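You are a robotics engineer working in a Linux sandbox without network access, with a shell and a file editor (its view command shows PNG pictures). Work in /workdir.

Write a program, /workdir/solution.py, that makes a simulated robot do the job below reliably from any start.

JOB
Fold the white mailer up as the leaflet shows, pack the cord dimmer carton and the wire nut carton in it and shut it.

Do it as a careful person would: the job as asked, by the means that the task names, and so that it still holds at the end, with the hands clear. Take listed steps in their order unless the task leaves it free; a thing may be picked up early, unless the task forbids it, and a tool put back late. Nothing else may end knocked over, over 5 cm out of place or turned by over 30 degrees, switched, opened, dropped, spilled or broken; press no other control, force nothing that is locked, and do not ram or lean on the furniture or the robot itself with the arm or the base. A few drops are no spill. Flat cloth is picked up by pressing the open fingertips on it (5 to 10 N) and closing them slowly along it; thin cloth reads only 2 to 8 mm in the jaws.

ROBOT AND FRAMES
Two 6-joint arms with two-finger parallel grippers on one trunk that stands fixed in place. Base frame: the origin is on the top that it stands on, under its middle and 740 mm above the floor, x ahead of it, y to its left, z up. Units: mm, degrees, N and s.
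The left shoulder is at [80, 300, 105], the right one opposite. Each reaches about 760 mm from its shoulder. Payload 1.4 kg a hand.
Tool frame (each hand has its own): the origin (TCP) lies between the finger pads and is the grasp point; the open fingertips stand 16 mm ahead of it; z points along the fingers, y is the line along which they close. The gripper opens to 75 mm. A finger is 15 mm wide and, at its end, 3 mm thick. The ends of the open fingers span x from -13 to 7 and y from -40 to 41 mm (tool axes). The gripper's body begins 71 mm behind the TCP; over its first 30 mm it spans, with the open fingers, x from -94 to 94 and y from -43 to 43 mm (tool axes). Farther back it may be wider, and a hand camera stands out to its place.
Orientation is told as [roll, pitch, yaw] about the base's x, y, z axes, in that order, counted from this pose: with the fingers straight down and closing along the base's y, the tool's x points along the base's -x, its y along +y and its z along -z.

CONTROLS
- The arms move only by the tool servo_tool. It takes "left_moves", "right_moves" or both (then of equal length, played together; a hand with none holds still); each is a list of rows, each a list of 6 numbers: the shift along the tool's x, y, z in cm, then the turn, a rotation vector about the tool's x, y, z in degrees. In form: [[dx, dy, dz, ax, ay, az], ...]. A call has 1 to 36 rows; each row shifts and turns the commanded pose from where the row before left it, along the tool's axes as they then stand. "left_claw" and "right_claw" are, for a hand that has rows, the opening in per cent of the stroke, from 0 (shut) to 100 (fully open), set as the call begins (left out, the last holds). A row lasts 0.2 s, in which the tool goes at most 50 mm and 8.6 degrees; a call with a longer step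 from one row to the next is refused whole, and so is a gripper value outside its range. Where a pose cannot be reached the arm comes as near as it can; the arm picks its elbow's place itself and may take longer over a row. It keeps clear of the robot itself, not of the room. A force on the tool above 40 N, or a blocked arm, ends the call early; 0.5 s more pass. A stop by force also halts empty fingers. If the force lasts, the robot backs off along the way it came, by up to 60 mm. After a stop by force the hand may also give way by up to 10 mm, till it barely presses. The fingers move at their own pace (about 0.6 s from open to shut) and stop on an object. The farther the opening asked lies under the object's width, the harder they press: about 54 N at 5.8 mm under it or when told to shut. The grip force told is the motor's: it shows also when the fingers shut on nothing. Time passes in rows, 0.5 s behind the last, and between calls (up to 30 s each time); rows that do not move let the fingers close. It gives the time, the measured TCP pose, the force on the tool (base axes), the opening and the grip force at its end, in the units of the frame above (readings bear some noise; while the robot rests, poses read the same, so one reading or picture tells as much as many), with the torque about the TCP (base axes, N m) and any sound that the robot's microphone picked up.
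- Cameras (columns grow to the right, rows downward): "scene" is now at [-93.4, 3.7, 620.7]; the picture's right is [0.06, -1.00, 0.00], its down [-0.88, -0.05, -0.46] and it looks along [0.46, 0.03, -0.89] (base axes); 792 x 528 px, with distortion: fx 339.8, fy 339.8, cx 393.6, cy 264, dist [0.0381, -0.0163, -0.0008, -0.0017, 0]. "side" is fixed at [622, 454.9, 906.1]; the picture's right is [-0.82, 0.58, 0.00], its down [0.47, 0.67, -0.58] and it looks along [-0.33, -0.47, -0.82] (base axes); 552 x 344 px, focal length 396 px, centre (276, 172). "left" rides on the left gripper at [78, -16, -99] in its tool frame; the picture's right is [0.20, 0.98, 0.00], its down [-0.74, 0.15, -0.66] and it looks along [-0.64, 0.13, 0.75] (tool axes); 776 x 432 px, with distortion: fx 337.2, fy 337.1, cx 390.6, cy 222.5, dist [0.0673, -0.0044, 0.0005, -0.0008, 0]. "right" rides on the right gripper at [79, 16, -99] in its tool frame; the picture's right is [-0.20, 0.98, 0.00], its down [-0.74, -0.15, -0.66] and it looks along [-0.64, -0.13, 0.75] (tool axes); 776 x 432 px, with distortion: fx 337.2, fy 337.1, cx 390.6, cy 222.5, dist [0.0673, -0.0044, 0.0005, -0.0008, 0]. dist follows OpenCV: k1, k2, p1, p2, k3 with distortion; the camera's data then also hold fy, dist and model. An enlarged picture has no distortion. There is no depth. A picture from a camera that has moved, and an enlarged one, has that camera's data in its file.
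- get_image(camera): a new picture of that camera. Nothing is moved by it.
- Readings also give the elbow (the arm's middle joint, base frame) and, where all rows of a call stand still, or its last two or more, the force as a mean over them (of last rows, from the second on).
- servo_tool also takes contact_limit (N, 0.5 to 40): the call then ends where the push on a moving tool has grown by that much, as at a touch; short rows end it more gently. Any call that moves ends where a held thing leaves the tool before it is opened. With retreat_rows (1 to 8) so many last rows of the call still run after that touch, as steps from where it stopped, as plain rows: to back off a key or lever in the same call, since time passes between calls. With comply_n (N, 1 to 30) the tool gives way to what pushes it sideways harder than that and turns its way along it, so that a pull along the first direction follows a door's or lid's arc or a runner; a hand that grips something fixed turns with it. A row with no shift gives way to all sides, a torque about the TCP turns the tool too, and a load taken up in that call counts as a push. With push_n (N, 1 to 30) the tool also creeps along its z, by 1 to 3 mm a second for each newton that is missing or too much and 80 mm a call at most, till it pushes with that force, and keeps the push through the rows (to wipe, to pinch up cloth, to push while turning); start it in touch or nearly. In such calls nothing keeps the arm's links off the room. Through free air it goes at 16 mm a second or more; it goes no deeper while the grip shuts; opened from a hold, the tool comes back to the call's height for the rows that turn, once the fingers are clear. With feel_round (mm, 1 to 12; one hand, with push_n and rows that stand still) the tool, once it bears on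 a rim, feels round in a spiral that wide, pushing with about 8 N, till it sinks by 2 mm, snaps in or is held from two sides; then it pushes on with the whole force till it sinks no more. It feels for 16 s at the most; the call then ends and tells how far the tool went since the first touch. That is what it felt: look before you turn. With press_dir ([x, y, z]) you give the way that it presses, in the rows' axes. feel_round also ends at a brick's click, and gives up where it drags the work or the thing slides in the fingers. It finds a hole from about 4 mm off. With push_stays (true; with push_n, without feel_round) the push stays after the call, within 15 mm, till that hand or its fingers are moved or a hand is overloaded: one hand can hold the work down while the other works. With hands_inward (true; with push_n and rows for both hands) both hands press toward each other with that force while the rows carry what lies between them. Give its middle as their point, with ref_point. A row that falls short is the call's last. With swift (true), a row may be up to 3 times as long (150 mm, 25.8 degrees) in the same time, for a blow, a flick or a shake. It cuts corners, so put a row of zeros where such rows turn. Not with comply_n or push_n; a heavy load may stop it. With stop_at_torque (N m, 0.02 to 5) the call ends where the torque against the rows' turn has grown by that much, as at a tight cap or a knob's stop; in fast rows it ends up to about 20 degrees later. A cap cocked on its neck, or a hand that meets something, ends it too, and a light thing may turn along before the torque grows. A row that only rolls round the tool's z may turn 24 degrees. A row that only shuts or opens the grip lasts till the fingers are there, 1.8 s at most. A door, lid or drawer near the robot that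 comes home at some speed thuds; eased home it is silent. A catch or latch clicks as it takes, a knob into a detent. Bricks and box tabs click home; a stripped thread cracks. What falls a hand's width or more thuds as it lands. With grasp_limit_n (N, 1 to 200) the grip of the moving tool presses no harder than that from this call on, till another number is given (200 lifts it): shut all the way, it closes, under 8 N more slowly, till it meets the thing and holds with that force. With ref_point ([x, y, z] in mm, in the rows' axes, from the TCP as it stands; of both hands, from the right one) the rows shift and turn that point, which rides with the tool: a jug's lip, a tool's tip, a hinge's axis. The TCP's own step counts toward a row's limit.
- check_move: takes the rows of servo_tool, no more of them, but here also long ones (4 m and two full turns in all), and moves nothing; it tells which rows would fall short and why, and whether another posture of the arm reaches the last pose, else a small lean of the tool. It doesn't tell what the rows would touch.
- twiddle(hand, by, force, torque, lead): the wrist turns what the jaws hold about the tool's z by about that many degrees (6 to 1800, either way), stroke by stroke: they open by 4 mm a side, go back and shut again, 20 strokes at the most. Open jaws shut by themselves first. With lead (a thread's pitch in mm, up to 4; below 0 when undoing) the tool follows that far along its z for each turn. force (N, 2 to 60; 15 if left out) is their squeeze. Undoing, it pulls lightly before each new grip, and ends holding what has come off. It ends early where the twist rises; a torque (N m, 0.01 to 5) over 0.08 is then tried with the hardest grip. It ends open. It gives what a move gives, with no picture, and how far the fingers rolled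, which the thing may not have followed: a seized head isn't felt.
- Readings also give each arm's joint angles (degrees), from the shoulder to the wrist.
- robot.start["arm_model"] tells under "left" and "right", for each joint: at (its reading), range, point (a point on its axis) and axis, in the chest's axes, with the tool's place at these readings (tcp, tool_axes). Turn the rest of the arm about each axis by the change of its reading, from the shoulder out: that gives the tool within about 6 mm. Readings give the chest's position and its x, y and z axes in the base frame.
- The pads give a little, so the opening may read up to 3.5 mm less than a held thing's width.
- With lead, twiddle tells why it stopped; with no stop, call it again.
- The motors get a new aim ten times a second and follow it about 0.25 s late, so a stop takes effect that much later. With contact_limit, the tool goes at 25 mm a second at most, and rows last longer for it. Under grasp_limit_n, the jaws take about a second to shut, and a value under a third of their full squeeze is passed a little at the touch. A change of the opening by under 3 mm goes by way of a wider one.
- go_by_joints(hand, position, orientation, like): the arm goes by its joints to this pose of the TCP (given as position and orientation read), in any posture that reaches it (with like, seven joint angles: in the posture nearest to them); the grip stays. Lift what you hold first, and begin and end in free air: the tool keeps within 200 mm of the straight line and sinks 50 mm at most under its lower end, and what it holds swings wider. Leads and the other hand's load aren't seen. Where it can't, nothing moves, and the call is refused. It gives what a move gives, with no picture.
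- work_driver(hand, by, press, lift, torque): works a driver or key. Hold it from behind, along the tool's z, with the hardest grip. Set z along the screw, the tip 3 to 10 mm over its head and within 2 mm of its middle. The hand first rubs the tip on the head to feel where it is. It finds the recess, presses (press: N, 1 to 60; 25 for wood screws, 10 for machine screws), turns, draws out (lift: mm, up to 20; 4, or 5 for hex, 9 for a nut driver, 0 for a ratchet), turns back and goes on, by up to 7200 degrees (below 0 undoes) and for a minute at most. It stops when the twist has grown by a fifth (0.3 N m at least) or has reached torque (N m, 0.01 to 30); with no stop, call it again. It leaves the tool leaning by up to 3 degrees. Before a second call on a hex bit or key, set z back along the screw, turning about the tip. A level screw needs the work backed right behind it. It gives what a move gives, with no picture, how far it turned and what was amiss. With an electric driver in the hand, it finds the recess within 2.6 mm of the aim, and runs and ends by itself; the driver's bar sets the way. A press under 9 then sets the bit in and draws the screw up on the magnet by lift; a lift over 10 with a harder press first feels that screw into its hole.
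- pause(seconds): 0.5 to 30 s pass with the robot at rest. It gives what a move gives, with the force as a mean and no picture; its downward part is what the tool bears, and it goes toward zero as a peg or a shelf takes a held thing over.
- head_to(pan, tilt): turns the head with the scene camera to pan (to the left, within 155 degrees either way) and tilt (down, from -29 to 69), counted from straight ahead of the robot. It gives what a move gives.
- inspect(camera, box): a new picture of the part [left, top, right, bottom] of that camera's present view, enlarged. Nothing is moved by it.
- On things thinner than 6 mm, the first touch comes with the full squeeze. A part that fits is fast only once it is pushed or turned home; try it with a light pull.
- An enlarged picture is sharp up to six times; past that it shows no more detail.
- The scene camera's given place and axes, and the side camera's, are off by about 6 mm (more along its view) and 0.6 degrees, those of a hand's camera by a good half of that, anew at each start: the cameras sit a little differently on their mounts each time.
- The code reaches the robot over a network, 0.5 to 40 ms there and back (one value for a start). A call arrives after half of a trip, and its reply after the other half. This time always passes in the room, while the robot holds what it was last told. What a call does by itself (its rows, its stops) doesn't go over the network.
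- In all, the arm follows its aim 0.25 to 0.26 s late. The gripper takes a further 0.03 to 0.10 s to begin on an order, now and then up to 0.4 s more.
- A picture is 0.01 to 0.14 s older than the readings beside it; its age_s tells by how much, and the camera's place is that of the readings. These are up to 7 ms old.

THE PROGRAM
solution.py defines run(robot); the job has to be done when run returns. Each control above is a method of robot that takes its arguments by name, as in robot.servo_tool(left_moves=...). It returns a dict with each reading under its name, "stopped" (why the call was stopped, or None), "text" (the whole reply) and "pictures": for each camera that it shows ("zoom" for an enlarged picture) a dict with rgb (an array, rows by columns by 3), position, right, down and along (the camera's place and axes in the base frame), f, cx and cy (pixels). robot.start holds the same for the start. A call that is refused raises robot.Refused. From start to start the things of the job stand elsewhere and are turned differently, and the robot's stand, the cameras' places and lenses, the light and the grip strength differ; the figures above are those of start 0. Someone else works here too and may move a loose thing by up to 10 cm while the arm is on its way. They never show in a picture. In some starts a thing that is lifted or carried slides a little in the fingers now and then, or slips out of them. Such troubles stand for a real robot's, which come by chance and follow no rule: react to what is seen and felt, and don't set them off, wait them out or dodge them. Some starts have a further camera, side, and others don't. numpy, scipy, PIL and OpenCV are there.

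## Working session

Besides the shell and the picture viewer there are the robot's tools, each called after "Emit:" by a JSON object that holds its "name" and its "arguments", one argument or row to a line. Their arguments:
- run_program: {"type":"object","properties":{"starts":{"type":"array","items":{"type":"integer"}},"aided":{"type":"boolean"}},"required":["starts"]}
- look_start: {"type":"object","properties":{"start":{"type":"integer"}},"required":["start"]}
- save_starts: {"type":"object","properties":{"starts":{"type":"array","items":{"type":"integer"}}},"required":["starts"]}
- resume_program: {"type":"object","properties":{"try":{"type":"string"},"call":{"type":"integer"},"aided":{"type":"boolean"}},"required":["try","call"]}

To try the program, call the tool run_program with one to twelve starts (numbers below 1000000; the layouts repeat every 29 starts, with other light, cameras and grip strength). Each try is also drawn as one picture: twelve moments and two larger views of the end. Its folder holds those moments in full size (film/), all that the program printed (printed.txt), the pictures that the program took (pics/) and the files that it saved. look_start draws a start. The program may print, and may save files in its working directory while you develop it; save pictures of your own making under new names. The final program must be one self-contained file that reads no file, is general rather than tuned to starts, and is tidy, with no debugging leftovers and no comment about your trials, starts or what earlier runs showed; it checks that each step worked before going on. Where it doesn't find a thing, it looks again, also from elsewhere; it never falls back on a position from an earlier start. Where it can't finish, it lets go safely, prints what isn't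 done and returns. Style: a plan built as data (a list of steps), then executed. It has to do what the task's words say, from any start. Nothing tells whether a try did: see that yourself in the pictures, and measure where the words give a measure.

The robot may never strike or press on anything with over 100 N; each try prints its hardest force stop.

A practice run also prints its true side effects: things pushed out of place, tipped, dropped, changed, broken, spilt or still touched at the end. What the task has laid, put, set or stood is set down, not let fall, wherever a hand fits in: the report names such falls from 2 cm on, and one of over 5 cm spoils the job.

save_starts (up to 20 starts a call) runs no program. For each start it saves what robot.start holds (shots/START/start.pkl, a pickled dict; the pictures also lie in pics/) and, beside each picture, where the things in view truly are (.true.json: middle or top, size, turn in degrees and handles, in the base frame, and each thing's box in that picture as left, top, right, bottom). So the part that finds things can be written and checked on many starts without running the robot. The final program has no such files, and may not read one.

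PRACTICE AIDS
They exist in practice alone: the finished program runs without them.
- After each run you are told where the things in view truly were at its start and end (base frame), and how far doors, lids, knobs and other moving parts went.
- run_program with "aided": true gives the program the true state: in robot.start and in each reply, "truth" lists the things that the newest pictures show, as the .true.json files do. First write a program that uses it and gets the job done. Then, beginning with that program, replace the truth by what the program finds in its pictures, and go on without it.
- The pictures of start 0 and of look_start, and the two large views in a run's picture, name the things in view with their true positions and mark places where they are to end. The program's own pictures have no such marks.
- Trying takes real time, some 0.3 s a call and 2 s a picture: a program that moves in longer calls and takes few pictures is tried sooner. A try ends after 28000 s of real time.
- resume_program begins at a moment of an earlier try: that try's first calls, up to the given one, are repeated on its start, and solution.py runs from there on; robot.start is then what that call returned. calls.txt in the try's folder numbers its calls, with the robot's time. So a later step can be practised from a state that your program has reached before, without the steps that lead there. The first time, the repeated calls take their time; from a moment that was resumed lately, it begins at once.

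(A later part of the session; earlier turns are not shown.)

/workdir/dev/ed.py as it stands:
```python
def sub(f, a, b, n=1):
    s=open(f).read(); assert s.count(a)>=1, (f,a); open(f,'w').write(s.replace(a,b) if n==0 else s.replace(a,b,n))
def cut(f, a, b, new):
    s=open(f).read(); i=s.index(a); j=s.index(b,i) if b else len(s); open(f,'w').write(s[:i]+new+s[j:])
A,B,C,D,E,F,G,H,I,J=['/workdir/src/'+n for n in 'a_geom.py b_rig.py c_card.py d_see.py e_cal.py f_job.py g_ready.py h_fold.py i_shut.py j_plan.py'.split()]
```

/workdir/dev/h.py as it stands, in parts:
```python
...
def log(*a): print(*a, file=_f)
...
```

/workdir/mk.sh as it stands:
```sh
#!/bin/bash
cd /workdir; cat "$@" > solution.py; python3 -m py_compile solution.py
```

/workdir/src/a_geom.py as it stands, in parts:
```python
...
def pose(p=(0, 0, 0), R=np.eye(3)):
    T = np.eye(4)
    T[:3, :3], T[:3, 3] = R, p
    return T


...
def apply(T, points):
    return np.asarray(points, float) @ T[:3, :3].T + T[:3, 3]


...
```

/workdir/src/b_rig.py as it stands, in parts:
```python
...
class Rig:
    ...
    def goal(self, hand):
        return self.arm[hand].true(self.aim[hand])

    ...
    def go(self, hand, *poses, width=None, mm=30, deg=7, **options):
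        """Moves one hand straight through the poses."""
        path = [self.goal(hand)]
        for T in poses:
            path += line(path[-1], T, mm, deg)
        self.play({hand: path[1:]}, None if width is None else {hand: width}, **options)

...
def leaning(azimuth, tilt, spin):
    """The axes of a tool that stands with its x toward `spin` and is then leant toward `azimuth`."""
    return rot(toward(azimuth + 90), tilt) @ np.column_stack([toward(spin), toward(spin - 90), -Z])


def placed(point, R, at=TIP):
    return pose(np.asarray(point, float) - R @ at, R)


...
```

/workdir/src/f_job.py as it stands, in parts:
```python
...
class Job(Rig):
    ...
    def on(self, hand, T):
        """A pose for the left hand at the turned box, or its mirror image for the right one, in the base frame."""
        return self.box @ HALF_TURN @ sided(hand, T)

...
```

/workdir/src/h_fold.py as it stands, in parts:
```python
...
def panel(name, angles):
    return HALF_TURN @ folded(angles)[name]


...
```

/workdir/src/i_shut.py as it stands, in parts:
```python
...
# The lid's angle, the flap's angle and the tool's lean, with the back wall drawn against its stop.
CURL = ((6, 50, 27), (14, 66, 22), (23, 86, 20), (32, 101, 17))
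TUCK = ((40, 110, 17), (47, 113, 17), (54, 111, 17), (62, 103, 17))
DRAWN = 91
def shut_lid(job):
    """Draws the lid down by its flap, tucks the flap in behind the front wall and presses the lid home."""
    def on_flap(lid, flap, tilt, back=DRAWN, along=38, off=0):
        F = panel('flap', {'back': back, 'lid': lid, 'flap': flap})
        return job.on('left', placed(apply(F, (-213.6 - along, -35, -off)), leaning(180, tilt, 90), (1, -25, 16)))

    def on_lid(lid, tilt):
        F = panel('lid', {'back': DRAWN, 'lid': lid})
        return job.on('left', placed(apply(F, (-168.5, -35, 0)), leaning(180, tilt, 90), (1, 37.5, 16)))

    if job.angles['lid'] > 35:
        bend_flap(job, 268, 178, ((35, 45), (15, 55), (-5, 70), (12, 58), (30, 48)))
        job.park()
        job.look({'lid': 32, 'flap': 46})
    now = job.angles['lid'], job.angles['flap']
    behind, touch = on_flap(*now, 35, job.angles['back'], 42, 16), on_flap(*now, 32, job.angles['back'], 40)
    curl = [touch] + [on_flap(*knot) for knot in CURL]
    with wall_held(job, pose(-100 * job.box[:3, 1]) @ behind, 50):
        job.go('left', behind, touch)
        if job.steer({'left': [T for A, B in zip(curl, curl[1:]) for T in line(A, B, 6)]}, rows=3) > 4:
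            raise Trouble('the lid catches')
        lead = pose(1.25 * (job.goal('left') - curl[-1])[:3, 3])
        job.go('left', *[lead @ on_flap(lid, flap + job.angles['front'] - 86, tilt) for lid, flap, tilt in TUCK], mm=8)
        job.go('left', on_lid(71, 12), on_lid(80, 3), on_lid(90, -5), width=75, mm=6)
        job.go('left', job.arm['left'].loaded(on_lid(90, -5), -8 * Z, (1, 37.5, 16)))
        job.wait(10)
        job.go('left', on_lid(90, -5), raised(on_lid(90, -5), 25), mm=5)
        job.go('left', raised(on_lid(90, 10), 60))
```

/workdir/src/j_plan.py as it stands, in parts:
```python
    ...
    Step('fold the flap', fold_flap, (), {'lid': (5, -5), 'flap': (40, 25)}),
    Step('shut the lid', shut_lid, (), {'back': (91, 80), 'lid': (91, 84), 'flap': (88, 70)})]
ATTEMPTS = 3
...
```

Emit:
{"name": "resume_program", "arguments": {
  "try": "066_start0",
  "call": 342,
  "aided": true
}}

```text
start 0: the program ran to its end; ended at 769 s after 61 calls; force stops 0; side effects: none; picture: runs/067_start0/film.png
truly, at the start (base frame, mm): white mailer middle [172.0, 8.0, 2.0], turned 101.0 degrees; cord dimmer carton middle [195.0, 359.0, 9.0], turned -64.0 degrees; white mailer inside top [168.0, 7.0, 3.0], turned 101.0 degrees; wire nut carton middle [300.0, -334.0, 9.0], turned -130.0 degrees; white mailer left inner wall middle [209.0, -177.0, 2.0], turned to -0.0 degrees (shut 90.0, open 0.0); white mailer right front ear middle [232.0, 129.0, 2.0], turned to -0.0 degrees (shut 90.0, open 0.0); white mailer left wall top middle [202.0, -144.0, 2.0], turned to -0.0 degrees (shut 90.0, open 0.0); white mailer left front ear middle [273.0, -82.0, 2.0], turned to -0.0 degrees (shut 90.0, open 0.0); white mailer left outer wall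 middle [195.0, -110.0, 2.0], turned to -0.0 degrees (shut 90.0, open 0.0); white mailer right inner wall middle [136.0, 193.0, 2.0], turned to -0.0 degrees (shut 90.0, open 0.0); white mailer right wall top middle [142.0, 160.0, 2.0], turned to -0.0 degrees (shut 90.0, open 0.0); white mailer right outer wall middle [149.0, 126.0, 2.0], turned to -0.0 degrees (shut 90.0, open 0.0); white mailer front wall middle [253.0, 24.0, 2.0], turned to 0.0 degrees (shut 90.0, open 0.0); white mailer left back ear middle [113.0, -113.0, 2.0], turned to 0.0 degrees (shut 90.0, open 0.0); white mailer right back ear middle [71.0, 98.0, 2.0], turned to 0.0 degrees (shut 90.0, open 0.0); white mailer left lid wing middle [30.0, -122.0, 2.0], turned to 0.0 degrees (shut 90.0, open 0.0)
truly, at the end (base frame, mm): white mailer middle [276.0, 0.0, 2.0], turned -90.0 degrees; cord dimmer carton middle [274.0, -1.0, 12.0], turned -91.0 degrees; white mailer inside top [280.0, 0.0, 3.0], turned -90.0 degrees; wire nut carton middle [277.0, -1.0, 30.0], turned -91.0 degrees; white mailer left wall top middle [276.0, 85.0, 65.0], turned to 88.8 degrees (shut 90.0, open 0.0); white mailer right wall top middle [276.0, -85.0, 64.0], turned to 91.9 degrees (shut 90.0, open 0.0); white mailer left outer wall middle [276.0, 88.0, 33.0], turned to 89.5 degrees (shut 90.0, open 0.0); white mailer left front ear middle [244.0, 85.0, 34.0], turned to 89.4 degrees (shut 90.0, open 0.0); white mailer right outer wall middle [276.0, -89.0, 33.0], turned to 89.5 degrees (shut 90.0, open 0.0); white mailer left inner wall middle [276.0, 81.0, 34.0], turned to 90.5 degrees (shut 90.0, open 0.0); white mailer right front ear middle [244.0, -85.0, 34.0], turned to 89.4 degrees (shut 90.0, open 0.0); white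 mailer left back ear middle [306.0, 85.0, 33.0], turned to 89.4 degrees (shut 90.0, open 0.0); white mailer left lid wing middle [281.0, 76.0, 39.0], turned to 92.1 degrees (shut 90.0, open 0.0); white mailer right inner wall middle [276.0, -82.0, 34.0], turned to 87.5 degrees (shut 90.0, open 0.0); white mailer right back ear middle [306.0, -85.0, 33.0], turned to 89.4 degrees (shut 90.0, open 0.0); white mailer right lid wing middle [282.0, -76.0, 39.0], turned to 92.1 degrees (shut 90.0, open 0.0)
truly, parts that move: white mailer left inner wall turns from 90 (shut) to 0 (open) degrees: -0 at the start, -0 to 108.9 on the way, 90.5 at the end; white mailer right front ear turns from 90 (shut) to 0 (open) degrees: -0 at the start, -45.5 to 149.4 on the way, 89.4 at the end; white mailer left wall top turns from 90 (shut) to 0 (open) degrees: -0 at the start, -0.6 to 97.7 on the way, 88.8 at the end; white mailer left front ear turns from 90 (shut) to 0 (open) degrees: -0 at the start, -45.5 to 149.5 on the way, 89.4 at the end; white mailer left outer wall turns from 90 (shut) to 0 (open) degrees: -0 at the start, -2 to 90.5 on the way, 89.5 at the end; white mailer right inner wall turns from 90 (shut) to 0 (open) degrees: -0 at the start, -0 to 110.9 on the way, 87.5 at the end; white mailer right wall top turns from 90 (shut) to 0 (open) degrees: -0 at the start, -0.8 to 98.5 on the way, 91.9 at the end; white mailer right outer wall turns from 90 (shut) to 0 (open) degrees: -0 at the start, -2.5 to 90.4 on the way, 89.5 at the end
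shut the lid: the lid stands at only 45 degrees; trying again
The mailer is folded, packed and shut.
```

```bash
cd /workdir; cat runs/067_start0/log.txt | cut -c1-170
```

```text
restored /workdir/runs/066_start0/views/key_20.pkl
STEP 20 shut the lid t=659.9
 662.7 job.reach({'right': at(111, 95), 'left l [ -55 -133  221] lag[2 2 0] F1 w50.1 r [ -2 112  96] lag[-1  3  0] F2 w0.0 M(277 -2 2 -180 t0) lewi=92 riwi=92 leto=90 rit
 664.6 job.go('right', at(86, 70), at(86, 66) r [-1 86 68] lag[0 1 1] F1 w0.0 M(277 -2 2 -180 t0) 
 665.5 job.go('right', job.arm['right'].loade r [-1 90 63] lag[  2 -28  25] F22 w0.0 M(277 -2 2 -180 t0) 
 667.1 job.go('left', behind, touch)          l [-46 -34 210] lag[1 1 3] F1 w50.1 M(277 -2 2 -180 t0) 
 668.2 if job.steer({'left': [T for A, B in z l [-35 -35 201] lag[-1  0  2] F1 w50.1 M(277 -2 2 -180 t0) li=12 fl=44
 669.3 if job.steer({'left': [T for A, B in z l [-22 -35 189] lag[-1  0  3] F2 w50.1 M(277 -2 2 -180 t0) li=17 fl=54
 670.4 if job.steer({'left': [T for A, B in z l [-10 -35 177] lag[-1  0  3] F4 w50.1 M(277 -2 2 -180 t0) li=19 fl=62 ba=90
 671.5 if job.steer({'left': [T for A, B in z l [ -1 -35 162] lag[ 1 -1  2] F4 w50.1 M(277 -2 2 -180 t0) li=25 fl=75
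 672.6 if job.steer({'left': [T for A, B in z l [  6 -36 146] lag[ 3 -1  2] F5 w50.1 M(277 -2 2 -180 t0) li=32 fl=82
 673.8 if job.steer({'left': [T for A, B in z l [ 11 -36 129] lag[ 6 -2  1] F5 w50.1 M(277 -2 2 -180 t0) li=39 fl=94
 674.5 if job.steer({'left': [T for A, B in z l [  9 -36 129] lag[ 7 -3  1] F5 w50.1 M(277 -2 2 -180 t0) 
 675.2 if job.steer({'left': [T for A, B in z l [  8 -36 130] lag[ 8 -4  1] F5 w50.1 M(277 -2 2 -180 t0) fl=96
 677.3 job.go('left', *[lead @ on_flap(lid, f l [ 16 -34  84] lag[ 0 -3  5] F6 w50.1 M(277 -2 2 -180 t0) li=57 fl=118
 679.4 job.go('left', on_lid(71, 12), on_lid( l [ 23 -36  76] lag[-18  -1   8] F5 w75.0 M(277 -2 2 -180 t0) li=69 fl=81
 680.2 job.go('left', job.arm['left'].loaded( l [ 27 -34  69] lag[-16  -3   5] F12 w75.0 M(277 -2 2 -180 t0) li=83 fl=43
 690.7 job.wait(10)                           M(277 -2 2 -180 t0) fl=41
 692.6 job.go('left', on_lid(90, -5), raised( l [ 38 -35  93] lag[-3  0  0] F1 w75.0 M(277 -2 2 -180 t0) li=63 fl=50
 693.7 job.go('left', raised(on_lid(90, 10),  l [ 42 -34 119] lag[2 1 0] F1 w75.0 M(277 -2 2 -180 t0) li=53
 695.0 job.go('right', at(86, 66), at(111, 95 r [ -3 111  96] lag[-2  1  0] F1 w0.0 M(277 -1 2 -180 t0) 
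 697.8 job.park()                             l [   9 -299  148] lag[ 1  1 -2] F1 w75.0 r [  5 300 151] lag[-2  1  1] F1 w0.0 M(277 -1 2 -180 t0) 
  LOOK cpu2.7 box(277.7 -0.0 179.7) err(0.1 0.8 -0.3) li=45/53 fl=61/51 ba=94/90
  SAY shut the lid: the lid stands at only 45 degrees; trying again
  LOOK cpu2.4 box(277.5 -0.1 179.7) err(0.2 0.8 -0.3) li=48/53 fl=58/51
 708.0 job.reach({'right': at(111, 95), 'left l [ 63 -99 117] lag[ 3 -1  1] F2 w44.0 r [ -2 111  96] lag[-2  1  0] F1 w0.0 M(277 -1 2 -180 t0) fl=52
 710.1 job.go('right', at(86, 70), at(86, 66) r [-1 87 68] lag[-1  2  1] F1 w0.0 M(277 -1 2 -180 t0) 
 711.1 job.go('right', job.arm['right'].loade r [-1 94 62] lag[  1 -25  24] F20 w0.0 M(277 -1 2 -180 t0) 
 712.0 job.go('left', first)                  l [ 63 -49 118] lag[ 5 -1  1] F2 w44.0 M(277 -1 2 -180 t0) lewi=112
 713.5 pinch(job, 'left', 'flap')             l [ 62 -48 117] lag[4 0 0] F2 w2.2 M(277 -1 2 -180 t0) lewi=92 li=50 fl=57
 716.6 job.go('left', *[at(*knot) for knot in l [ 38 -49 153] lag[ 1 -1  0] F2 w2.2 M(276 -1 2 -180 t0) li=42 fl=45 ba=84
 717.8 release(job, 'left', 30, 50)           l [ 38 -49 154] lag[ 1 -1  1] F1 w30.2 M(276 -1 2 -180 t0) fl=47
 718.7 release(job, 'left', 30, 50)           l [ 39 -97 153] lag[1 1 0] F1 w30.2 M(276 -1 2 -180 t0) 
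 720.0 job.go('right', at(86, 66), at(111, 95 r [ -2 112  94] lag[-1  2 -2] F1 w0.0 M(276 0 2 -180 t0) 
 725.5 job.park()                             l [   9 -298  150] lag[0 2 0] F1 w30.2 r [  4 300 149] lag[-2  0 -1] F1 w0.0 M(276 0 2 -180 t0) 
  LOOK cpu2.0 box(276.1 0.5 -179.6) err(0.7 1.2 0.4) li=35/42 fl=51/47 ba=88/84
 730.4 job.reach({'right': at(111, 95), 'left l [  21 -135  185] lag[1 0 1] F0 w50.1 r [ -2 113  97] lag[-2  3  1] F2 w0.0 M(276 0 2 -180 t0) 
 732.6 job.go('right', at(86, 70), at(86, 66) r [-2 87 68] lag[-2  2  1] F0 w0.0 M(276 0 2 -180 t0) 
 733.5 job.go('right', job.arm['right'].loade r [-2 90 63] lag[  1 -28  25] F20 w0.0 M(276 -1 2 -180 t1) 
 735.0 job.go('left', behind, touch)          l [ 21 -35 169] lag[3 0 3] F2 w50.1 M(276 -1 2 -180 t0) 
 736.1 if job.steer({'left': [T for A, B in z l [  5 -35 177] lag[1 0 2] F2 w50.1 M(276 -1 2 -180 t0) 
 737.2 if job.steer({'left': [T for A, B in z l [-10 -35 184] lag[2 0 1] F2 w50.1 M(276 -1 2 -180 t0) 
 738.3 if job.steer({'left': [T for A, B in z l [-24 -35 194] lag[2 0 1] F2 w50.1 M(276 -1 2 -180 t0) 
 739.5 if job.steer({'left': [T for A, B in z l [-22 -35 188] lag[2 0 1] F2 w50.1 M(276 -1 2 -180 t0) 
 740.6 if job.steer({'left': [T for A, B in z l [-12 -36 176] lag[ 1 -1  0] F1 w50.1 M(276 -1 2 -180 t0) 
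 741.7 if job.steer({'left': [T for A, B in z l [ -2 -35 163] lag[ 1 -1  1] F2 w50.1 M(276 -1 2 -180 t0) 
 742.8 if job.steer({'left': [T for A, B in z l [  4 -36 147] lag[ 2 -2  2] F0 w50.1 M(276 -1 2 -180 t0) li=47 fl=59
 743.9 if job.steer({'left': [T for A, B in z l [ 11 -36 128] lag[ 4 -3  1] F3 w50.1 M(276 -1 2 -180 t0) li=55 fl=72
 744.6 if job.steer({'left': [T for A, B in z l [ 10 -36 130] lag[ 6 -4  1] F2 w50.1 M(276 -1 2 -180 t0) 
 745.4 if job.steer({'left': [T for A, B in z l [  9 -36 130] lag[ 6 -5  1] F3 w50.1 M(276 -1 2 -180 t0) fl=75
 746.1 if job.steer({'left': [T for A, B in z l [  8 -36 130] lag[ 7 -6  1] F3 w50.1 M(276 -1 2 -180 t0) 
 748.2 job.go('left', *[lead @ on_flap(lid, f l [ 21 -32  82] lag[ 3 -3  2] F4 w50.1 M(276 0 2 -180 t0) li=74 fl=92
 750.3 job.go('left', on_lid(71, 12), on_lid( l [ 35 -33  69] lag[-6  2  1] F3 w75.0 M(276 0 2 -180 t0) li=93 fl=85
 751.0 job.go('left', job.arm['left'].loaded( l [ 37 -32  67] lag[-6 -2  3] F5 w75.0 M(276 0 2 -180 t0) 
 761.5 job.wait(10)                           M(276 0 2 -180 t0) 
 763.5 job.go('left', on_lid(90, -5), raised( l [ 41 -36  94] lag[ 0 -1  1] F1 w75.0 M(276 0 2 -180 t0) 
 764.6 job.go('left', raised(on_lid(90, 10),  l [ 41 -36 119] lag[ 1 -1  0] F2 w75.0 M(276 0 2 -180 t0) 
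 765.9 job.go('right', at(86, 66), at(111, 95 r [ -2 111  95] lag[-1  1 -1] F1 w0.0 M(276 0 2 -180 t0) 
 768.7 job.park()                             l [   6 -299  152] lag[2 1 2] F1 w75.0 r [  7 302 151] lag[-1  2  1] F1 w0.0 M(276 0 2 -180 t0) 
  LOOK cpu3.4 box(277.5 1.0 -179.7) err(-0.7 0.7 0.3) ba=89/84
  SAY The mailer is folded, packed and shut.
```

```bash
cd /workdir && cat > /tmp/e.py <<'EOF'
exec(open('/workdir/dev/ed.py').read())
sub(I,"(32, 101, 17))\nTUCK = ((40, 110, 17), (47, 113, 17), (54, 111, 17), (62, 103, 17))","(32, 101, 17), (41, 109, 17))\nTUCK = ((48, 112, 17), (55, 110, 17), (62, 105, 17))")
sub(I,"""    def on_lid(lid, tilt):
        F = panel('lid', {'back': DRAWN, 'lid': lid})
        return job.on('left', placed(apply(F, (-168.5, -35, 0)), leaning(180, tilt, 90), (1, 37.5, 16)))
""","""    def on_lid(lid, tilt, width=62):
        F = panel('lid', {'back': DRAWN, 'lid': lid})
        return job.on('left', placed(apply(F, (-168.5, -35, 0)), leaning(180, tilt, 90), (1, width / 2, 16)))
""")
sub(I,"pose(1.25 * (job.goal('left') - curl[-1])[:3, 3])","pose(0.9 * (job.goal('left') - curl[-1])[:3, 3])")
sub(I,"""        job.go('left', on_lid(71, 12), on_lid(80, 3), on_lid(90, -5), width=75, mm=6)
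""","""        job.go('left', on_lid(72, 12, 50), on_lid(79, 6, 50), mm=6)
        job.go('left', on_lid(90, -5), width=62, mm=6)
""")
sub(I,"(1, 37.5, 16)))\n        job.wait","(1, 31, 16)))\n        job.wait")
EOF
python /tmp/e.py;  ./mk.sh src/*.py dev/h.py
```

```text
(no output)
```

Emit:
{"name": "resume_program", "arguments": {
  "try": "066_start0",
  "call": 342,
  "aided": true
}}

```text
start 0: the program ran to its end; ended at 703 s after 27 calls; force stops 0; side effects: none; picture: runs/068_start0/film.png
truly, at the start (base frame, mm): white mailer middle [172.0, 8.0, 2.0], turned 101.0 degrees; cord dimmer carton middle [195.0, 359.0, 9.0], turned -64.0 degrees; white mailer inside top [168.0, 7.0, 3.0], turned 101.0 degrees; wire nut carton middle [300.0, -334.0, 9.0], turned -130.0 degrees; white mailer left inner wall middle [209.0, -177.0, 2.0], turned to -0.0 degrees (shut 90.0, open 0.0); white mailer right front ear middle [232.0, 129.0, 2.0], turned to -0.0 degrees (shut 90.0, open 0.0); white mailer left wall top middle [202.0, -144.0, 2.0], turned to -0.0 degrees (shut 90.0, open 0.0); white mailer left front ear middle [273.0, -82.0, 2.0], turned to -0.0 degrees (shut 90.0, open 0.0); white mailer left outer wall middle [195.0, -110.0, 2.0], turned to -0.0 degrees (shut 90.0, open 0.0); white mailer right inner wall middle [136.0, 193.0, 2.0], turned to -0.0 degrees (shut 90.0, open 0.0); white mailer right wall top middle [142.0, 160.0, 2.0], turned to -0.0 degrees (shut 90.0, open 0.0); white mailer right outer wall middle [149.0, 126.0, 2.0], turned to -0.0 degrees (shut 90.0, open 0.0); white mailer front wall middle [253.0, 24.0, 2.0], turned to 0.0 degrees (shut 90.0, open 0.0); white mailer left back ear middle [113.0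, -113.0, 2.0], turned to 0.0 degrees (shut 90.0, open 0.0); white mailer right back ear middle [71.0, 98.0, 2.0], turned to 0.0 degrees (shut 90.0, open 0.0); white mailer left lid wing middle [30.0, -122.0, 2.0], turned to 0.0 degrees (shut 90.0, open 0.0)
truly, at the end (base frame, mm): white mailer middle [279.0, -1.0, 2.0], turned -91.0 degrees; cord dimmer carton middle [277.0, -3.0, 12.0], turned -92.0 degrees; wire nut carton middle [281.0, -2.0, 30.0], turned -92.0 degrees; white mailer left wall top middle [281.0, 84.0, 65.0], turned to 89.5 degrees (shut 90.0, open 0.0); white mailer right wall top middle [278.0, -86.0, 64.0], turned to 91.9 degrees (shut 90.0, open 0.0); white mailer left outer wall middle [281.0, 88.0, 33.0], turned to 89.6 degrees (shut 90.0, open 0.0); white mailer right outer wall middle [278.0, -90.0, 33.0], turned to 89.6 degrees (shut 90.0, open 0.0); white mailer left front ear middle [250.0, 85.0, 33.0], turned to 89.4 degrees (shut 90.0, open 0.0); white mailer right front ear middle [247.0, -86.0, 33.0], turned to 89.4 degrees (shut 90.0, open 0.0); white mailer left inner wall middle [281.0, 80.0, 34.0], turned to 89.9 degrees (shut 90.0, open 0.0); white mailer right inner wall middle [278.0, -82.0, 34.0], turned to 87.4 degrees (shut 90.0, open 0.0); white mailer left lid wing middle [282.0, 75.0, 39.0], turned to 92.0 degrees (shut 90.0, open 0.0); white mailer right back ear middle [306.0, -87.0, 31.0], turned to 89.5 degrees (shut 90.0, open 0.0); white mailer right lid wing middle [279.0, -77.0, 39.0], turned to 92.2 degrees (shut 90.0, open 0.0); white mailer lid middle [280.0, -1.0, 62.0], turned to 91.4 degrees (shut 90.0, open 0.0); white mailer tuck flap middle [230.0, 0.0, 32.0], turned to 88.1 degrees (shut 90.0,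 open 0.0)
truly, parts that move: white mailer left inner wall turns from 90 (shut) to 0 (open) degrees: -0 at the start, -0 to 89.9 on the way, 89.9 at the end; white mailer right front ear turns from 90 (shut) to 0 (open) degrees: -0 at the start, -0 to 89.4 on the way, 89.4 at the end; white mailer left wall top turns from 90 (shut) to 0 (open) degrees: -0 at the start, -0 to 89.9 on the way, 89.5 at the end; white mailer left front ear turns from 90 (shut) to 0 (open) degrees: -0 at the start, -0 to 89.4 on the way, 89.4 at the end; white mailer left outer wall turns from 90 (shut) to 0 (open) degrees: -0 at the start, -0 to 89.6 on the way, 89.6 at the end; white mailer right inner wall turns from 90 (shut) to 0 (open) degrees: -0 at the start, -0 to 87.4 on the way, 87.4 at the end; white mailer right wall top turns from 90 (shut) to 0 (open) degrees: -0 at the start, -0 to 92.1 on the way, 91.9 at the end; white mailer right outer wall turns from 90 (shut) to 0 (open) degrees: -0 at the start, -0 to 89.6 on the way, 89.6 at the end
The mailer is folded, packed and shut.
```

```bash
cd /workdir; tail -n +7 runs/068_start0/log.txt | cut -c1-170
```

```text
 669.3 if job.steer({'left': [T for A, B in z l [-34 -35 201] lag[0 0 2] F1 w50.1 M(277 -2 2 -180 t0) li=12 fl=46
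 670.4 if job.steer({'left': [T for A, B in z l [-23 -35 189] lag[-1  0  3] F2 w50.1 M(277 -2 2 -180 t0) li=17 fl=55
 671.5 if job.steer({'left': [T for A, B in z l [-10 -35 177] lag[-1  0  3] F2 w50.1 M(277 -2 2 -180 t0) li=20 fl=61 ba=90
 672.7 if job.steer({'left': [T for A, B in z l [ -1 -36 161] lag[ 1 -1  2] F3 w50.1 M(277 -2 2 -180 t0) li=25 fl=75
 673.9 if job.steer({'left': [T for A, B in z l [  6 -36 146] lag[ 4 -2  2] F5 w50.1 M(277 -2 2 -180 t0) li=32 fl=83
 675.0 if job.steer({'left': [T for A, B in z l [ 11 -36 129] lag[ 6 -3  2] F5 w50.1 M(277 -2 2 -180 t0) li=39 fl=94
 676.1 if job.steer({'left': [T for A, B in z l [ 13 -36 112] lag[ 8 -4  1] F5 w50.1 M(277 -2 2 -180 t0) li=44 fl=106
 676.8 if job.steer({'left': [T for A, B in z l [ 13 -36 112] lag[ 8 -4  0] F4 w50.1 M(277 -2 2 -180 t0) 
 677.6 if job.steer({'left': [T for A, B in z l [ 12 -36 113] lag[ 9 -5  1] F5 w50.1 M(277 -2 2 -180 t0) 
 679.8 job.go('left', *[lead @ on_flap(lid, f l [ 17 -34  83] lag[ 1 -3  3] F3 w53.5 M(277 -2 2 -180 t0) li=58 fl=113
   TEXT stopped in row 2 (left hand): the held thing left the tool; the commanded pose is now the measured one
 682.4 job.go('left', on_lid(72, 12, 50), on_ l [ 23 -35  75] lag[-4  0  2] F2 w50.4 r [ 1 89 62] lag[  3 -29  24] F23 w0.0 M(280 -1 2 -181 t0) li=76 fl=99
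 683.3 job.go('left', on_lid(90, -5), width=6 l [ 30 -35  68] lag[-5  0  1] F3 w62.4 M(280 -1 2 -181 t0) li=89 fl=90
 684.0 job.go('left', job.arm['left'].loaded( l [ 30 -34  66] lag[-6 -3  3] F9 w62.4 M(280 -1 2 -181 t0) li=91 fl=88
 694.5 job.wait(10)                           M(279 -1 2 -181 t0) 
 696.7 job.go('left', on_lid(90, -5), raised( l [ 34 -34  91] lag[-1  1 -2] F1 w62.2 M(279 -1 2 -181 t0) 
 697.8 job.go('left', raised(on_lid(90, 10),  l [ 36 -34 118] lag[ 1  1 -1] F2 w62.2 M(279 -1 2 -181 t0) 
 699.1 job.go('right', at(86, 66), at(111, 95 r [  1 111  93] lag[ 2  1 -3] F1 w0.0 M(279 -1 2 -181 t0) 
 702.2 job.park()                             l [   8 -299  149] lag[ 0  1 -1] F1 w62.2 r [  7 301 152] lag[0 1 2] F1 w0.0 M(279 -1 2 -181 t0) 
 702.9 ANCHOR                                 r [  7 300 150] lag[0 1 0] F1 w0.0 M(279 -1 2 -181 t0) 
  LOOK cpu2.8 box(279.6 0.1 179.0) err(0.1 0.6 0.0) fl=112/88
  SAY The mailer is folded, packed and shut.
```

```bash
cd /workdir && sed -i "s/'flap': (88, 70)/'flap': (88, 60)/" src/j_plan.py && ./mk.sh src/*.py dev/h.py
cat > dev/sum.sh <<'EOF'
#!/bin/bash
# dev/sum.sh RUN : short summary of each start
for d in /workdir/runs/$1_start*; do echo "== $(basename $d) $(grep -c STEP $d/log.txt) steps"; grep -E "SAY|EXC|MOVED|stopped in|out of reach|thud" $d/log.txt | cut -c1-170 | head -${2:-12}; done
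EOF
chmod +x dev/sum.sh
```

```text
(no output)
```

Emit:
{"name": "run_program", "arguments": {
  "starts": [35,49,31,38,46,54,41,45,51,36],
  "aided": true
}}

```text
start 35: the program ran to its end; ended at 383 s after 184 calls; force stops 0; side effects: pm box on the floor; picture: runs/069_start35/film.png
truly, at the start (base frame, mm): white mailer middle [203.0, 211.0, 2.0], turned 65.0 degrees; cord dimmer carton middle [197.0, 614.0, 9.0], turned -37.0 degrees; white mailer inside top [199.0, 213.0, 3.0], turned 65.0 degrees; wire nut carton middle [231.0, -83.0, 9.0], turned -51.0 degrees; white mailer right front ear middle [323.0, 273.0, 2.0], turned to -0.0 degrees (shut 90.0, open 0.0); white mailer right wall top middle [269.0, 351.0, 2.0], turned to -0.0 degrees (shut 90.0, open 0.0); white mailer right inner wall middle [284.0, 382.0, 2.0], turned to -0.0 degrees (shut 90.0, open 0.0); white mailer right outer wall middle [254.0, 320.0, 2.0], turned to -0.0 degrees (shut 90.0, open 0.0); white mailer front wall middle [278.0, 176.0, 2.0], turned to 0.0 degrees (shut 90.0, open 0.0); white mailer right back ear middle [175.0, 343.0, 2.0], turned to 0.0 degrees (shut 90.0, open 0.0); white mailer back wall middle [128.0, 247.0, 2.0], turned to -0.0 degrees (shut 90.0, open 0.0); white mailer left front ear middle [231.0, 79.0, 2.0], turned to -0.0 degrees (shut 90.0, open 0.0); white mailer right lid wing middle [97.0, 372.0, 2.0], turned to 0.0 degrees (shut 90.0, open 0.0); white mailer left outer wall middle [152.0, 103.0, 2.0], turned to -0.0 degrees (shut 90.0, open 0.0); white mailer lid middle [54.0, 282.0, 2.0], turned to -0.0 degrees (shut 90.0, open 0.0); white mailer left wall top middle [137.0, 71.0, 2.0], turned to -0.0 degrees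 (shut 90.0, open 0.0)
truly, at the end (base frame, mm): white mailer middle [366.0, 12.0, -738.0], turned -91.0 degrees; cord dimmer carton middle [197.0, 614.0, 9.0], turned -37.0 degrees; white mailer inside top [370.0, 12.0, -737.0], turned -91.0 degrees; wire nut carton middle [214.0, -286.0, 9.0], turned 89.0 degrees; yellow t-shirt middle [-50.0, 778.0, 35.0], its own corners (two of the hem, then the upper outer ends) [[-23.0, 736.0, 1.0], [-60.0, 776.0, 1.0], [-23.0, 891.0, 1.0], [-14.0, 808.0, 1.0]], the middle of its top edge [-29.0, 810.0, 58.0], 16% lying open
truly, parts that move: white mailer right front ear turns from 90 (shut) to 0 (open) degrees: -0 at the start, -0 to 0.2 on the way, 0.1 at the end; white mailer right wall top turns from 90 (shut) to 0 (open) degrees: -0 at the start, -0 to 0.1 on the way, 0 at the end; white mailer right inner wall turns from 90 (shut) to 0 (open) degrees: -0 at the start, -0 to -0 on the way, 0 at the end; white mailer right outer wall turns from 90 (shut) to 0 (open) degrees: -0 at the start, -4 to 0.8 on the way, 0.2 at the end; white mailer front wall turns from 90 (shut) to 0 (open) degrees: 0 at the start, -23.7 to 122.8 on the way, 63 at the end; white mailer right back ear turns from 90 (shut) to 0 (open) degrees: 0 at the start, 0 to 0.2 on the way, 0.2 at the end; white mailer back wall turns from 90 (shut) to 0 (open) degrees: -0 at the start, -1.5 to 138 on the way, 68.6 at the end; white mailer left front ear turns from 90 (shut) to 0 (open) degrees: -0 at the start, -0 to 0.1 on the way, 0.1 at the end
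turn the box round: the mailer is not seen; trying again
Stopped: the mailer is not seen.
Not done: turn the box round; stand the front wall upright; fold the left back ear in; fold the left front ear in; fold the right back ear in; fold the right front ear in; roll the left side wall in; roll the right side wall in; pack the cord dimmer carton; pack the wire nut carton; fold the wings of the lid; fold the flap; shut the lid.

start 49: the program ran to its end; ended at 132 s after 75 calls; force stops 0; side effects: none; picture: runs/069_start49/film.png
truly, at the start (base frame, mm): white mailer middle [236.0, 218.0, 2.0], turned 117.0 degrees; cord dimmer carton middle [53.0, 573.0, 9.0], turned 159.0 degrees; white mailer inside top [232.0, 216.0, 3.0], turned 117.0 degrees; wire nut carton middle [241.0, -60.0, 9.0], turned 50.0 degrees; white mailer front wall middle [309.0, 255.0, 2.0], turned to 0.0 degrees (shut 90.0, open 0.0); white mailer left front ear middle [357.0, 159.0, 2.0], turned to -0.0 degrees (shut 90.0, open 0.0); white mailer right front ear middle [260.0, 351.0, 2.0], turned to -0.0 degrees (shut 90.0, open 0.0); white mailer left outer wall middle [290.0, 111.0, 2.0], turned to -0.0 degrees (shut 90.0, open 0.0); white mailer right outer wall middle [182.0, 325.0, 2.0], turned to -0.0 degrees (shut 90.0, open 0.0); white mailer left wall top middle [305.0, 80.0, 2.0], turned to -0.0 degrees (shut 90.0, open 0.0); white mailer right wall top middle [166.0, 357.0, 2.0], turned to -0.0 degrees (shut 90.0, open 0.0); white mailer left inner wall middle [321.0, 50.0, 2.0], turned to -0.0 degrees (shut 90.0, open 0.0); white mailer right inner wall middle [151.0, 387.0, 2.0], turned to -0.0 degrees (shut 90.0, open 0.0); white mailer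 back wall middle [161.0, 181.0, 2.0], turned to -0.0 degrees (shut 90.0, open 0.0); white mailer left back ear middle [211.0, 86.0, 2.0], turned to 0.0 degrees (shut 90.0, open 0.0); white mailer right back ear middle [114.0, 278.0, 2.0], turned to 0.0 degrees (shut 90.0, open 0.0)
truly, at the end (base frame, mm): white mailer middle [236.0, 218.0, 2.0], turned 117.0 degrees; cord dimmer carton middle [53.0, 573.0, 9.0], turned 159.0 degrees; white mailer inside top [232.0, 216.0, 3.0], turned 117.0 degrees; wire nut carton middle [244.0, -62.0, 9.0], turned 48.0 degrees; white mailer front wall middle [309.0, 255.0, 2.0], turned to 0.0 degrees (shut 90.0, open 0.0); white mailer right front ear middle [260.0, 351.0, 2.0], turned to -0.0 degrees (shut 90.0, open 0.0); white mailer right outer wall middle [182.0, 325.0, 2.0], turned to -0.0 degrees (shut 90.0, open 0.0); white mailer right wall top middle [166.0, 357.0, 2.0], turned to -0.0 degrees (shut 90.0, open 0.0); white mailer right inner wall middle [151.0, 387.0, 2.0], turned to -0.0 degrees (shut 90.0, open 0.0); white mailer right back ear middle [114.0, 278.0, 2.0], turned to 0.0 degrees (shut 90.0, open 0.0); white mailer back wall middle [161.0, 181.0, 2.0], turned to -0.0 degrees (shut 90.0, open 0.0); white mailer left front ear middle [357.0, 159.0, 2.0], turned to -0.0 degrees (shut 90.0, open 0.0); white mailer left outer wall middle [290.0, 111.0, 2.0], turned to -0.0 degrees (shut 90.0, open 0.0); white mailer left back ear middle [211.0, 86.0, 2.0], turned to 0.0 degrees (shut 90.0, open 0.0); white mailer left wall top middle [305.0, 80.0, 2.0], turned to -0.0 degrees (shut 90.0, open 0.0); white mailer right lid wing middle [44.0, 234.0, 2.0], turned to 0.0 degrees (shut 90.0, open 0.0)
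truly, parts that move: white mailer front wall turns from 90 (shut) to 0 (open) degrees: 0 at the start, 0 to 0 on the way, 0 at the end; white mailer left front ear turns from 90 (shut) to 0 (open) degrees: -0 at the start, -0 to -0 on the way, -0 at the end; white mailer right front ear turns from 90 (shut) to 0 (open) degrees: -0 at the start, -0 to -0 on the way, -0 at the end; white mailer left outer wall turns from 90 (shut) to 0 (open) degrees: -0 at the start, -0 to -0 on the way, -0 at the end; white mailer right outer wall turns from 90 (shut) to 0 (open) degrees: -0 at the start, -0 to -0 on the way, -0 at the end; white mailer left wall top turns from 90 (shut) to 0 (open) degrees: -0 at the start, -0 to -0 on the way, -0 at the end; white mailer right wall top turns from 90 (shut) to 0 (open) degrees: -0 at the start, -0 to -0 on the way, -0 at the end; white mailer left inner wall turns from 90 (shut) to 0 (open) degrees: -0 at the start, -0 to -0 on the way, -0 at the end
make room by the wire nut carton: there is no free place for the wire nut carton; trying again
make room by the wire nut carton: there is no free place for the wire nut carton; trying again
Stopped: there is no free place for the wire nut carton.
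Not done: make room by the wire nut carton; draw the blank between the hands; check the arms at the place of work; break the crease of the front wall; raise the front wall and the back wall; turn the box round; stand the front wall upright; fold the left back ear in; fold the left front ear in; fold the right back ear in; fold the right front ear in; roll the left side wall in; roll the right side wall in; pack the cord dimmer carton; pack the wire nut carton; fold the wings of the lid; fold the flap; shut the lid.

start 31: the program ran to its end; ended at 139 s after 75 calls; force stops 0; side effects: none; picture: runs/069_start31/film.png
truly, at the start (base frame, mm): white mailer middle [205.0, 102.0, 2.0], turned 120.0 degrees; cord dimmer carton middle [257.0, 592.0, 9.0], turned -60.0 degrees; white mailer inside top [201.0, 100.0, 3.0], turned 120.0 degrees; wire nut carton middle [238.0, -100.0, 9.0], turned -57.0 degrees; white mailer right front ear middle [222.0, 235.0, 2.0], turned to -0.0 degrees (shut 90.0, open 0.0); white mailer front wall middle [276.0, 143.0, 2.0], turned to 0.0 degrees (shut 90.0, open 0.0); white mailer left front ear middle [329.0, 49.0, 2.0], turned to -0.0 degrees (shut 90.0, open 0.0); white mailer left inner wall middle [298.0, -62.0, 2.0], turned to -0.0 degrees (shut 90.0, open 0.0); white mailer right outer wall middle [145.0, 206.0, 2.0], turned to -0.0 degrees (shut 90.0, open 0.0); white mailer right wall top middle [128.0, 236.0, 2.0], turned to -0.0 degrees (shut 90.0, open 0.0); white mailer right inner wall middle [111.0, 265.0, 2.0], turned to -0.0 degrees (shut 90.0, open 0.0); white mailer left wall top middle [281.0, -33.0, 2.0], turned to -0.0 degrees (shut 90.0, open 0.0); white mailer left outer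 wall middle [264.0, -3.0, 2.0], turned to -0.0 degrees (shut 90.0, open 0.0); white mailer left back ear middle [187.0, -32.0, 2.0], turned to 0.0 degrees (shut 90.0, open 0.0); white mailer right back ear middle [80.0, 154.0, 2.0], turned to 0.0 degrees (shut 90.0, open 0.0); white mailer back wall middle [132.0, 60.0, 2.0], turned to -0.0 degrees (shut 90.0, open 0.0)
truly, at the end (base frame, mm): white mailer middle [205.0, 102.0, 2.0], turned 120.0 degrees; cord dimmer carton middle [257.0, 592.0, 9.0], turned -60.0 degrees; white mailer inside top [201.0, 100.0, 3.0], turned 120.0 degrees; wire nut carton middle [236.0, -101.0, 9.0], turned -58.0 degrees; white mailer right front ear middle [222.0, 236.0, 2.0], turned to 0.0 degrees (shut 90.0, open 0.0); white mailer right wall top middle [127.0, 236.0, 2.0], turned to 0.0 degrees (shut 90.0, open 0.0); white mailer right outer wall middle [145.0, 206.0, 2.0], turned to 0.1 degrees (shut 90.0, open 0.0); white mailer front wall middle [276.0, 144.0, 2.0], turned to -0.0 degrees (shut 90.0, open 0.0); white mailer right inner wall middle [110.0, 266.0, 2.0], turned to 0.0 degrees (shut 90.0, open 0.0); white mailer right back ear middle [80.0, 154.0, 2.0], turned to 0.0 degrees (shut 90.0, open 0.0); white mailer left inner wall middle [299.0, -61.0, 2.0], turned to 0.0 degrees (shut 90.0, open 0.0); white mailer left front ear middle [329.0, 50.0, 2.0], turned to -0.0 degrees (shut 90.0, open 0.0); white mailer left wall top middle [282.0, -32.0, 2.0], turned to -0.0 degrees (shut 90.0, open 0.0); white mailer back wall middle [133.0, 61.0, 2.0], turned to 0.0 degrees (shut 90.0, open 0.0); white mailer left lid wing middle [113.0, -67.0, 2.0], turned to 0.0 degrees (shut 90.0, open 0.0); white mailer left back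 ear middle [188.0, -32.0, 2.0], turned to 0.0 degrees (shut 90.0, open 0.0)
truly, parts that move: white mailer right front ear turns from 90 (shut) to 0 (open) degrees: -0 at the start, -0 to -0 on the way, 0 at the end; white mailer front wall turns from 90 (shut) to 0 (open) degrees: 0 at the start, 0 to 0 on the way, -0 at the end; white mailer left front ear turns from 90 (shut) to 0 (open) degrees: -0 at the start, -0 to -0 on the way, -0 at the end; white mailer left inner wall turns from 90 (shut) to 0 (open) degrees: -0 at the start, -0 to 0.1 on the way, 0 at the end; white mailer right outer wall turns from 90 (shut) to 0 (open) degrees: -0 at the start, -0 to 0.1 on the way, 0.1 at the end; white mailer right wall top turns from 90 (shut) to 0 (open) degrees: -0 at the start, -0 to -0 on the way, 0 at the end; white mailer right inner wall turns from 90 (shut) to 0 (open) degrees: -0 at the start, -0 to -0 on the way, 0 at the end; white mailer left wall top turns from 90 (shut) to 0 (open) degrees: -0 at the start, -0 to -0 on the way, -0 at the end
make room by the wire nut carton: there is no free place for the wire nut carton; trying again
make room by the wire nut carton: there is no free place for the wire nut carton; trying again
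Stopped: there is no free place for the wire nut carton.
Not done: make room by the wire nut carton; draw the blank between the hands; check the arms at the place of work; break the crease of the front wall; raise the front wall and the back wall; turn the box round; stand the front wall upright; fold the left back ear in; fold the left front ear in; fold the right back ear in; fold the right front ear in; roll the left side wall in; roll the right side wall in; pack the cord dimmer carton; pack the wire nut carton; fold the wings of the lid; fold the flap; shut the lid.

start 38: the program ran to its end; ended at 346 s after 176 calls; force stops 0; side effects: pm box on the floor; picture: runs/069_start38/film.png
truly, at the start (base frame, mm): white mailer middle [219.0, 157.0, 2.0], turned 76.0 degrees; cord dimmer carton middle [123.0, 517.0, 9.0], turned 40.0 degrees; white mailer inside top [215.0, 158.0, 3.0], turned 76.0 degrees; wire nut carton middle [137.0, -177.0, 9.0], turned 100.0 degrees; white mailer right front ear middle [324.0, 241.0, 2.0], turned to -0.0 degrees (shut 90.0, open 0.0); white mailer right inner wall middle [266.0, 340.0, 2.0], turned to -0.0 degrees (shut 90.0, open 0.0); white mailer right wall top middle [257.0, 307.0, 2.0], turned to -0.0 degrees (shut 90.0, open 0.0); white mailer right outer wall middle [249.0, 273.0, 2.0], turned to -0.0 degrees (shut 90.0, open 0.0); white mailer front wall middle [299.0, 136.0, 2.0], turned to 0.0 degrees (shut 90.0, open 0.0); white mailer right back ear middle [166.0, 281.0, 2.0], turned to 0.0 degrees (shut 90.0, open 0.0); white mailer back wall middle [138.0, 177.0, 2.0], turned to -0.0 degrees (shut 90.0, open 0.0); white mailer left front ear middle [271.0, 32.0, 2.0], turned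 to -0.0 degrees (shut 90.0, open 0.0); white mailer right lid wing middle [84.0, 294.0, 2.0], turned to 0.0 degrees (shut 90.0, open 0.0); white mailer left outer wall middle [189.0, 40.0, 2.0], turned to -0.0 degrees (shut 90.0, open 0.0); white mailer lid middle [59.0, 197.0, 2.0], turned to -0.0 degrees (shut 90.0, open 0.0); white mailer left inner wall middle [172.0, -26.0, 2.0], turned to -0.0 degrees (shut 90.0, open 0.0)
truly, at the end (base frame, mm): white mailer middle [1001.0, 36.0, -690.0], turned 104.0 degrees; cord dimmer carton middle [123.0, 517.0, 9.0], turned 40.0 degrees; white mailer inside top [999.0, 35.0, -693.0], turned 104.0 degrees; wire nut carton middle [212.0, -288.0, 9.0], turned 89.0 degrees; yellow t-shirt middle [-50.0, 728.0, 35.0], its own corners (two of the hem, then the upper outer ends) [[-23.0, 686.0, 1.0], [-60.0, 726.0, 1.0], [-23.0, 841.0, 1.0], [-14.0, 758.0, 1.0]], the middle of its top edge [-29.0, 760.0, 58.0], 16% lying open
truly, parts that move: white mailer right front ear turns from 90 (shut) to 0 (open) degrees: -0 at the start, -1.6 to 0.1 on the way, -1.6 at the end; white mailer right inner wall turns from 90 (shut) to 0 (open) degrees: -0 at the start, -0 to -0 on the way, 0 at the end; white mailer right wall top turns from 90 (shut) to 0 (open) degrees: -0 at the start, -0 to 0.1 on the way, 0.1 at the end; white mailer right outer wall turns from 90 (shut) to 0 (open) degrees: -0 at the start, -4.1 to 0.7 on the way, 0.4 at the end; white mailer front wall turns from 90 (shut) to 0 (open) degrees: 0 at the start, -24.2 to 123 on the way, 68.2 at the end; white mailer right back ear turns from 90 (shut) to 0 (open) degrees: 0 at the start, 0 to 0.3 on the way, 0.1 at the end; white mailer back wall turns from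 90 (shut) to 0 (open) degrees: -0 at the start, -1 to 138.1 on the way, 69.3 at the end; white mailer left front ear turns from 90 (shut) to 0 (open) degrees: -0 at the start, -0 to 0.1 on the way, 0.1 at the end
turn the box round: the front wall is not in the fingers; trying again
Stopped: the mailer is not seen.
Not done: turn the box round; stand the front wall upright; fold the left back ear in; fold the left front ear in; fold the right back ear in; fold the right front ear in; roll the left side wall in; roll the right side wall in; pack the cord dimmer carton; pack the wire nut carton; fold the wings of the lid; fold the flap; shut the lid.

start 46: the program ran to its end; ended at 726 s after 347 calls; force stops 0; side effects: pm box right dust is still touched; picture: runs/069_start46/film.png
truly, at the start (base frame, mm): white mailer middle [250.0, 75.0, 2.0], turned 70.0 degrees; cord dimmer carton middle [162.0, 519.0, 9.0], turned -173.0 degrees; white mailer inside top [246.0, 76.0, 3.0], turned 70.0 degrees; wire nut carton middle [70.0, -132.0, 9.0], turned -11.0 degrees; white mailer right inner wall middle [314.0, 253.0, 2.0], turned to -0.0 degrees (shut 90.0, open 0.0); white mailer right wall top middle [302.0, 221.0, 2.0], turned to -0.0 degrees (shut 90.0, open 0.0); white mailer right front ear middle [363.0, 149.0, 2.0], turned to -0.0 degrees (shut 90.0, open 0.0); white mailer right outer wall middle [291.0, 188.0, 2.0], turned to -0.0 degrees (shut 90.0, open 0.0); white mailer right back ear middle [210.0, 204.0, 2.0], turned to 0.0 degrees (shut 90.0, open 0.0); white mailer front wall middle [328.0, 47.0, 2.0], turned to 0.0 degrees (shut 90.0, open 0.0); white mailer left front ear middle [290.0, -54.0, 2.0], turned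 to -0.0 degrees (shut 90.0, open 0.0); white mailer right lid wing middle [129.0, 225.0, 2.0], turned to 0.0 degrees (shut 90.0, open 0.0); white mailer left inner wall middle [186.0, -103.0, 2.0], turned to -0.0 degrees (shut 90.0, open 0.0); white mailer back wall middle [172.0, 103.0, 2.0], turned to -0.0 degrees (shut 90.0, open 0.0); white mailer left wall top middle [198.0, -71.0, 2.0], turned to -0.0 degrees (shut 90.0, open 0.0); white mailer left outer wall middle [209.0, -38.0, 2.0], turned to -0.0 degrees (shut 90.0, open 0.0)
truly, at the end (base frame, mm): white mailer middle [264.0, -195.0, 2.0], turned -104.0 degrees; cord dimmer carton middle [264.0, -193.0, 12.0], turned 72.0 degrees; white mailer inside top [267.0, -196.0, 3.0], turned -104.0 degrees; wire nut carton middle [261.0, -192.0, 30.0], turned 70.0 degrees; white mailer right lid wing middle [281.0, -286.0, 115.0], turned to 72.2 degrees (shut 90.0, open 0.0); white mailer right wall top middle [244.0, -278.0, 65.0], turned to 90.9 degrees (shut 90.0, open 0.0); white mailer tuck flap middle [327.0, -210.0, 192.0], turned to 1.3 degrees (shut 90.0, open 0.0); white mailer lid middle [322.0, -209.0, 114.0], turned to 1.4 degrees (shut 90.0, open 0.0); white mailer right back ear middle [274.0, -285.0, 34.0], turned to 89.4 degrees (shut 90.0, open 0.0); white mailer right outer wall middle [243.0, -281.0, 33.0], turned to 89.5 degrees (shut 90.0, open 0.0); white mailer right inner wall middle [245.0, -274.0, 34.0], turned to 88.4 degrees (shut 90.0, open 0.0); white mailer right front ear middle [213.0, -270.0, 33.0], turned to 89.4 degrees (shut 90.0, open 0.0); white mailer back wall middle [316.0, -208.0, 33.0], turned to 84.8 degrees (shut 90.0, open 0.0); white mailer front wall middle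 [211.0, -182.0, 33.0], turned to 85.2 degrees (shut 90.0, open 0.0); white mailer left lid wing middle [323.0, -120.0, 115.0], turned to 63.9 degrees (shut 90.0, open 0.0); white mailer left wall top middle [284.0, -112.0, 65.0], turned to 90.3 degrees (shut 90.0, open 0.0)
truly, parts that move: white mailer right inner wall turns from 90 (shut) to 0 (open) degrees: -0 at the start, -0 to 109.6 on the way, 88.4 at the end; white mailer right wall top turns from 90 (shut) to 0 (open) degrees: -0 at the start, -0.7 to 96.7 on the way, 90.9 at the end; white mailer right front ear turns from 90 (shut) to 0 (open) degrees: -0 at the start, -48.2 to 149.4 on the way, 89.4 at the end; white mailer right outer wall turns from 90 (shut) to 0 (open) degrees: -0 at the start, -4.3 to 90.4 on the way, 89.5 at the end; white mailer right back ear turns from 90 (shut) to 0 (open) degrees: 0 at the start, 0 to 146.8 on the way, 89.4 at the end; white mailer front wall turns from 90 (shut) to 0 (open) degrees: 0 at the start, -23.8 to 153.7 on the way, 85.2 at the end; white mailer left front ear turns from 90 (shut) to 0 (open) degrees: -0 at the start, -48.2 to 148.7 on the way, 89.4 at the end; white mailer right lid wing turns from 90 (shut) to 0 (open) degrees: 0 at the start, -1 to 120.4 on the way, 72.2 at the end
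fold the wings of the lid: the mailer is not seen; trying again
fold the wings of the lid: an arm fell short of its pose; trying again
Stopped: an arm fell short of its pose.
Not done: fold the wings of the lid; fold the flap; shut the lid.

start 54: the program ran to its end; ended at 127 s after 75 calls; force stops 0; side effects: none; picture: runs/069_start54/film.png
truly, at the start (base frame, mm): white mailer middle [176.0, 101.0, 2.0], turned 68.0 degrees; cord dimmer carton middle [262.0, 555.0, 9.0], turned -66.0 degrees; white mailer inside top [172.0, 103.0, 3.0], turned 68.0 degrees; wire nut carton middle [188.0, -155.0, 9.0], turned -165.0 degrees; white mailer right inner wall middle [247.0, 276.0, 2.0], turned to -0.0 degrees (shut 90.0, open 0.0); white mailer right front ear middle [292.0, 170.0, 2.0], turned to -0.0 degrees (shut 90.0, open 0.0); white mailer right wall top middle [234.0, 245.0, 2.0], turned to -0.0 degrees (shut 90.0, open 0.0); white mailer right outer wall middle [221.0, 212.0, 2.0], turned to -0.0 degrees (shut 90.0, open 0.0); white mailer right back ear middle [141.0, 231.0, 2.0], turned to 0.0 degrees (shut 90.0, open 0.0); white mailer front wall middle [252.0, 70.0, 2.0], turned to 0.0 degrees (shut 90.0, open 0.0); white mailer left front ear middle [211.0, -29.0, 2.0], turned to -0.0 degrees (shut 90.0, open 0.0); white mailer right lid wing middle [61.0, 256.0, 2.0], turned to 0.0 degrees (shut 90.0, open 0.0); white mailer back wall middle [99.0, 133.0, 2.0], turned to -0.0 degrees (shut 90.0, open 0.0); white mailer left inner wall middle [105.0, -74.0, 2.0], turned to -0.0 degrees (shut 90.0, open 0.0); white mailer left wall top middle [117.0, -42.0, 2.0], turned to -0.0 degrees (shut 90.0, open 0.0); white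 mailer left outer wall middle [131.0, -10.0, 2.0], turned to -0.0 degrees (shut 90.0, open 0.0)
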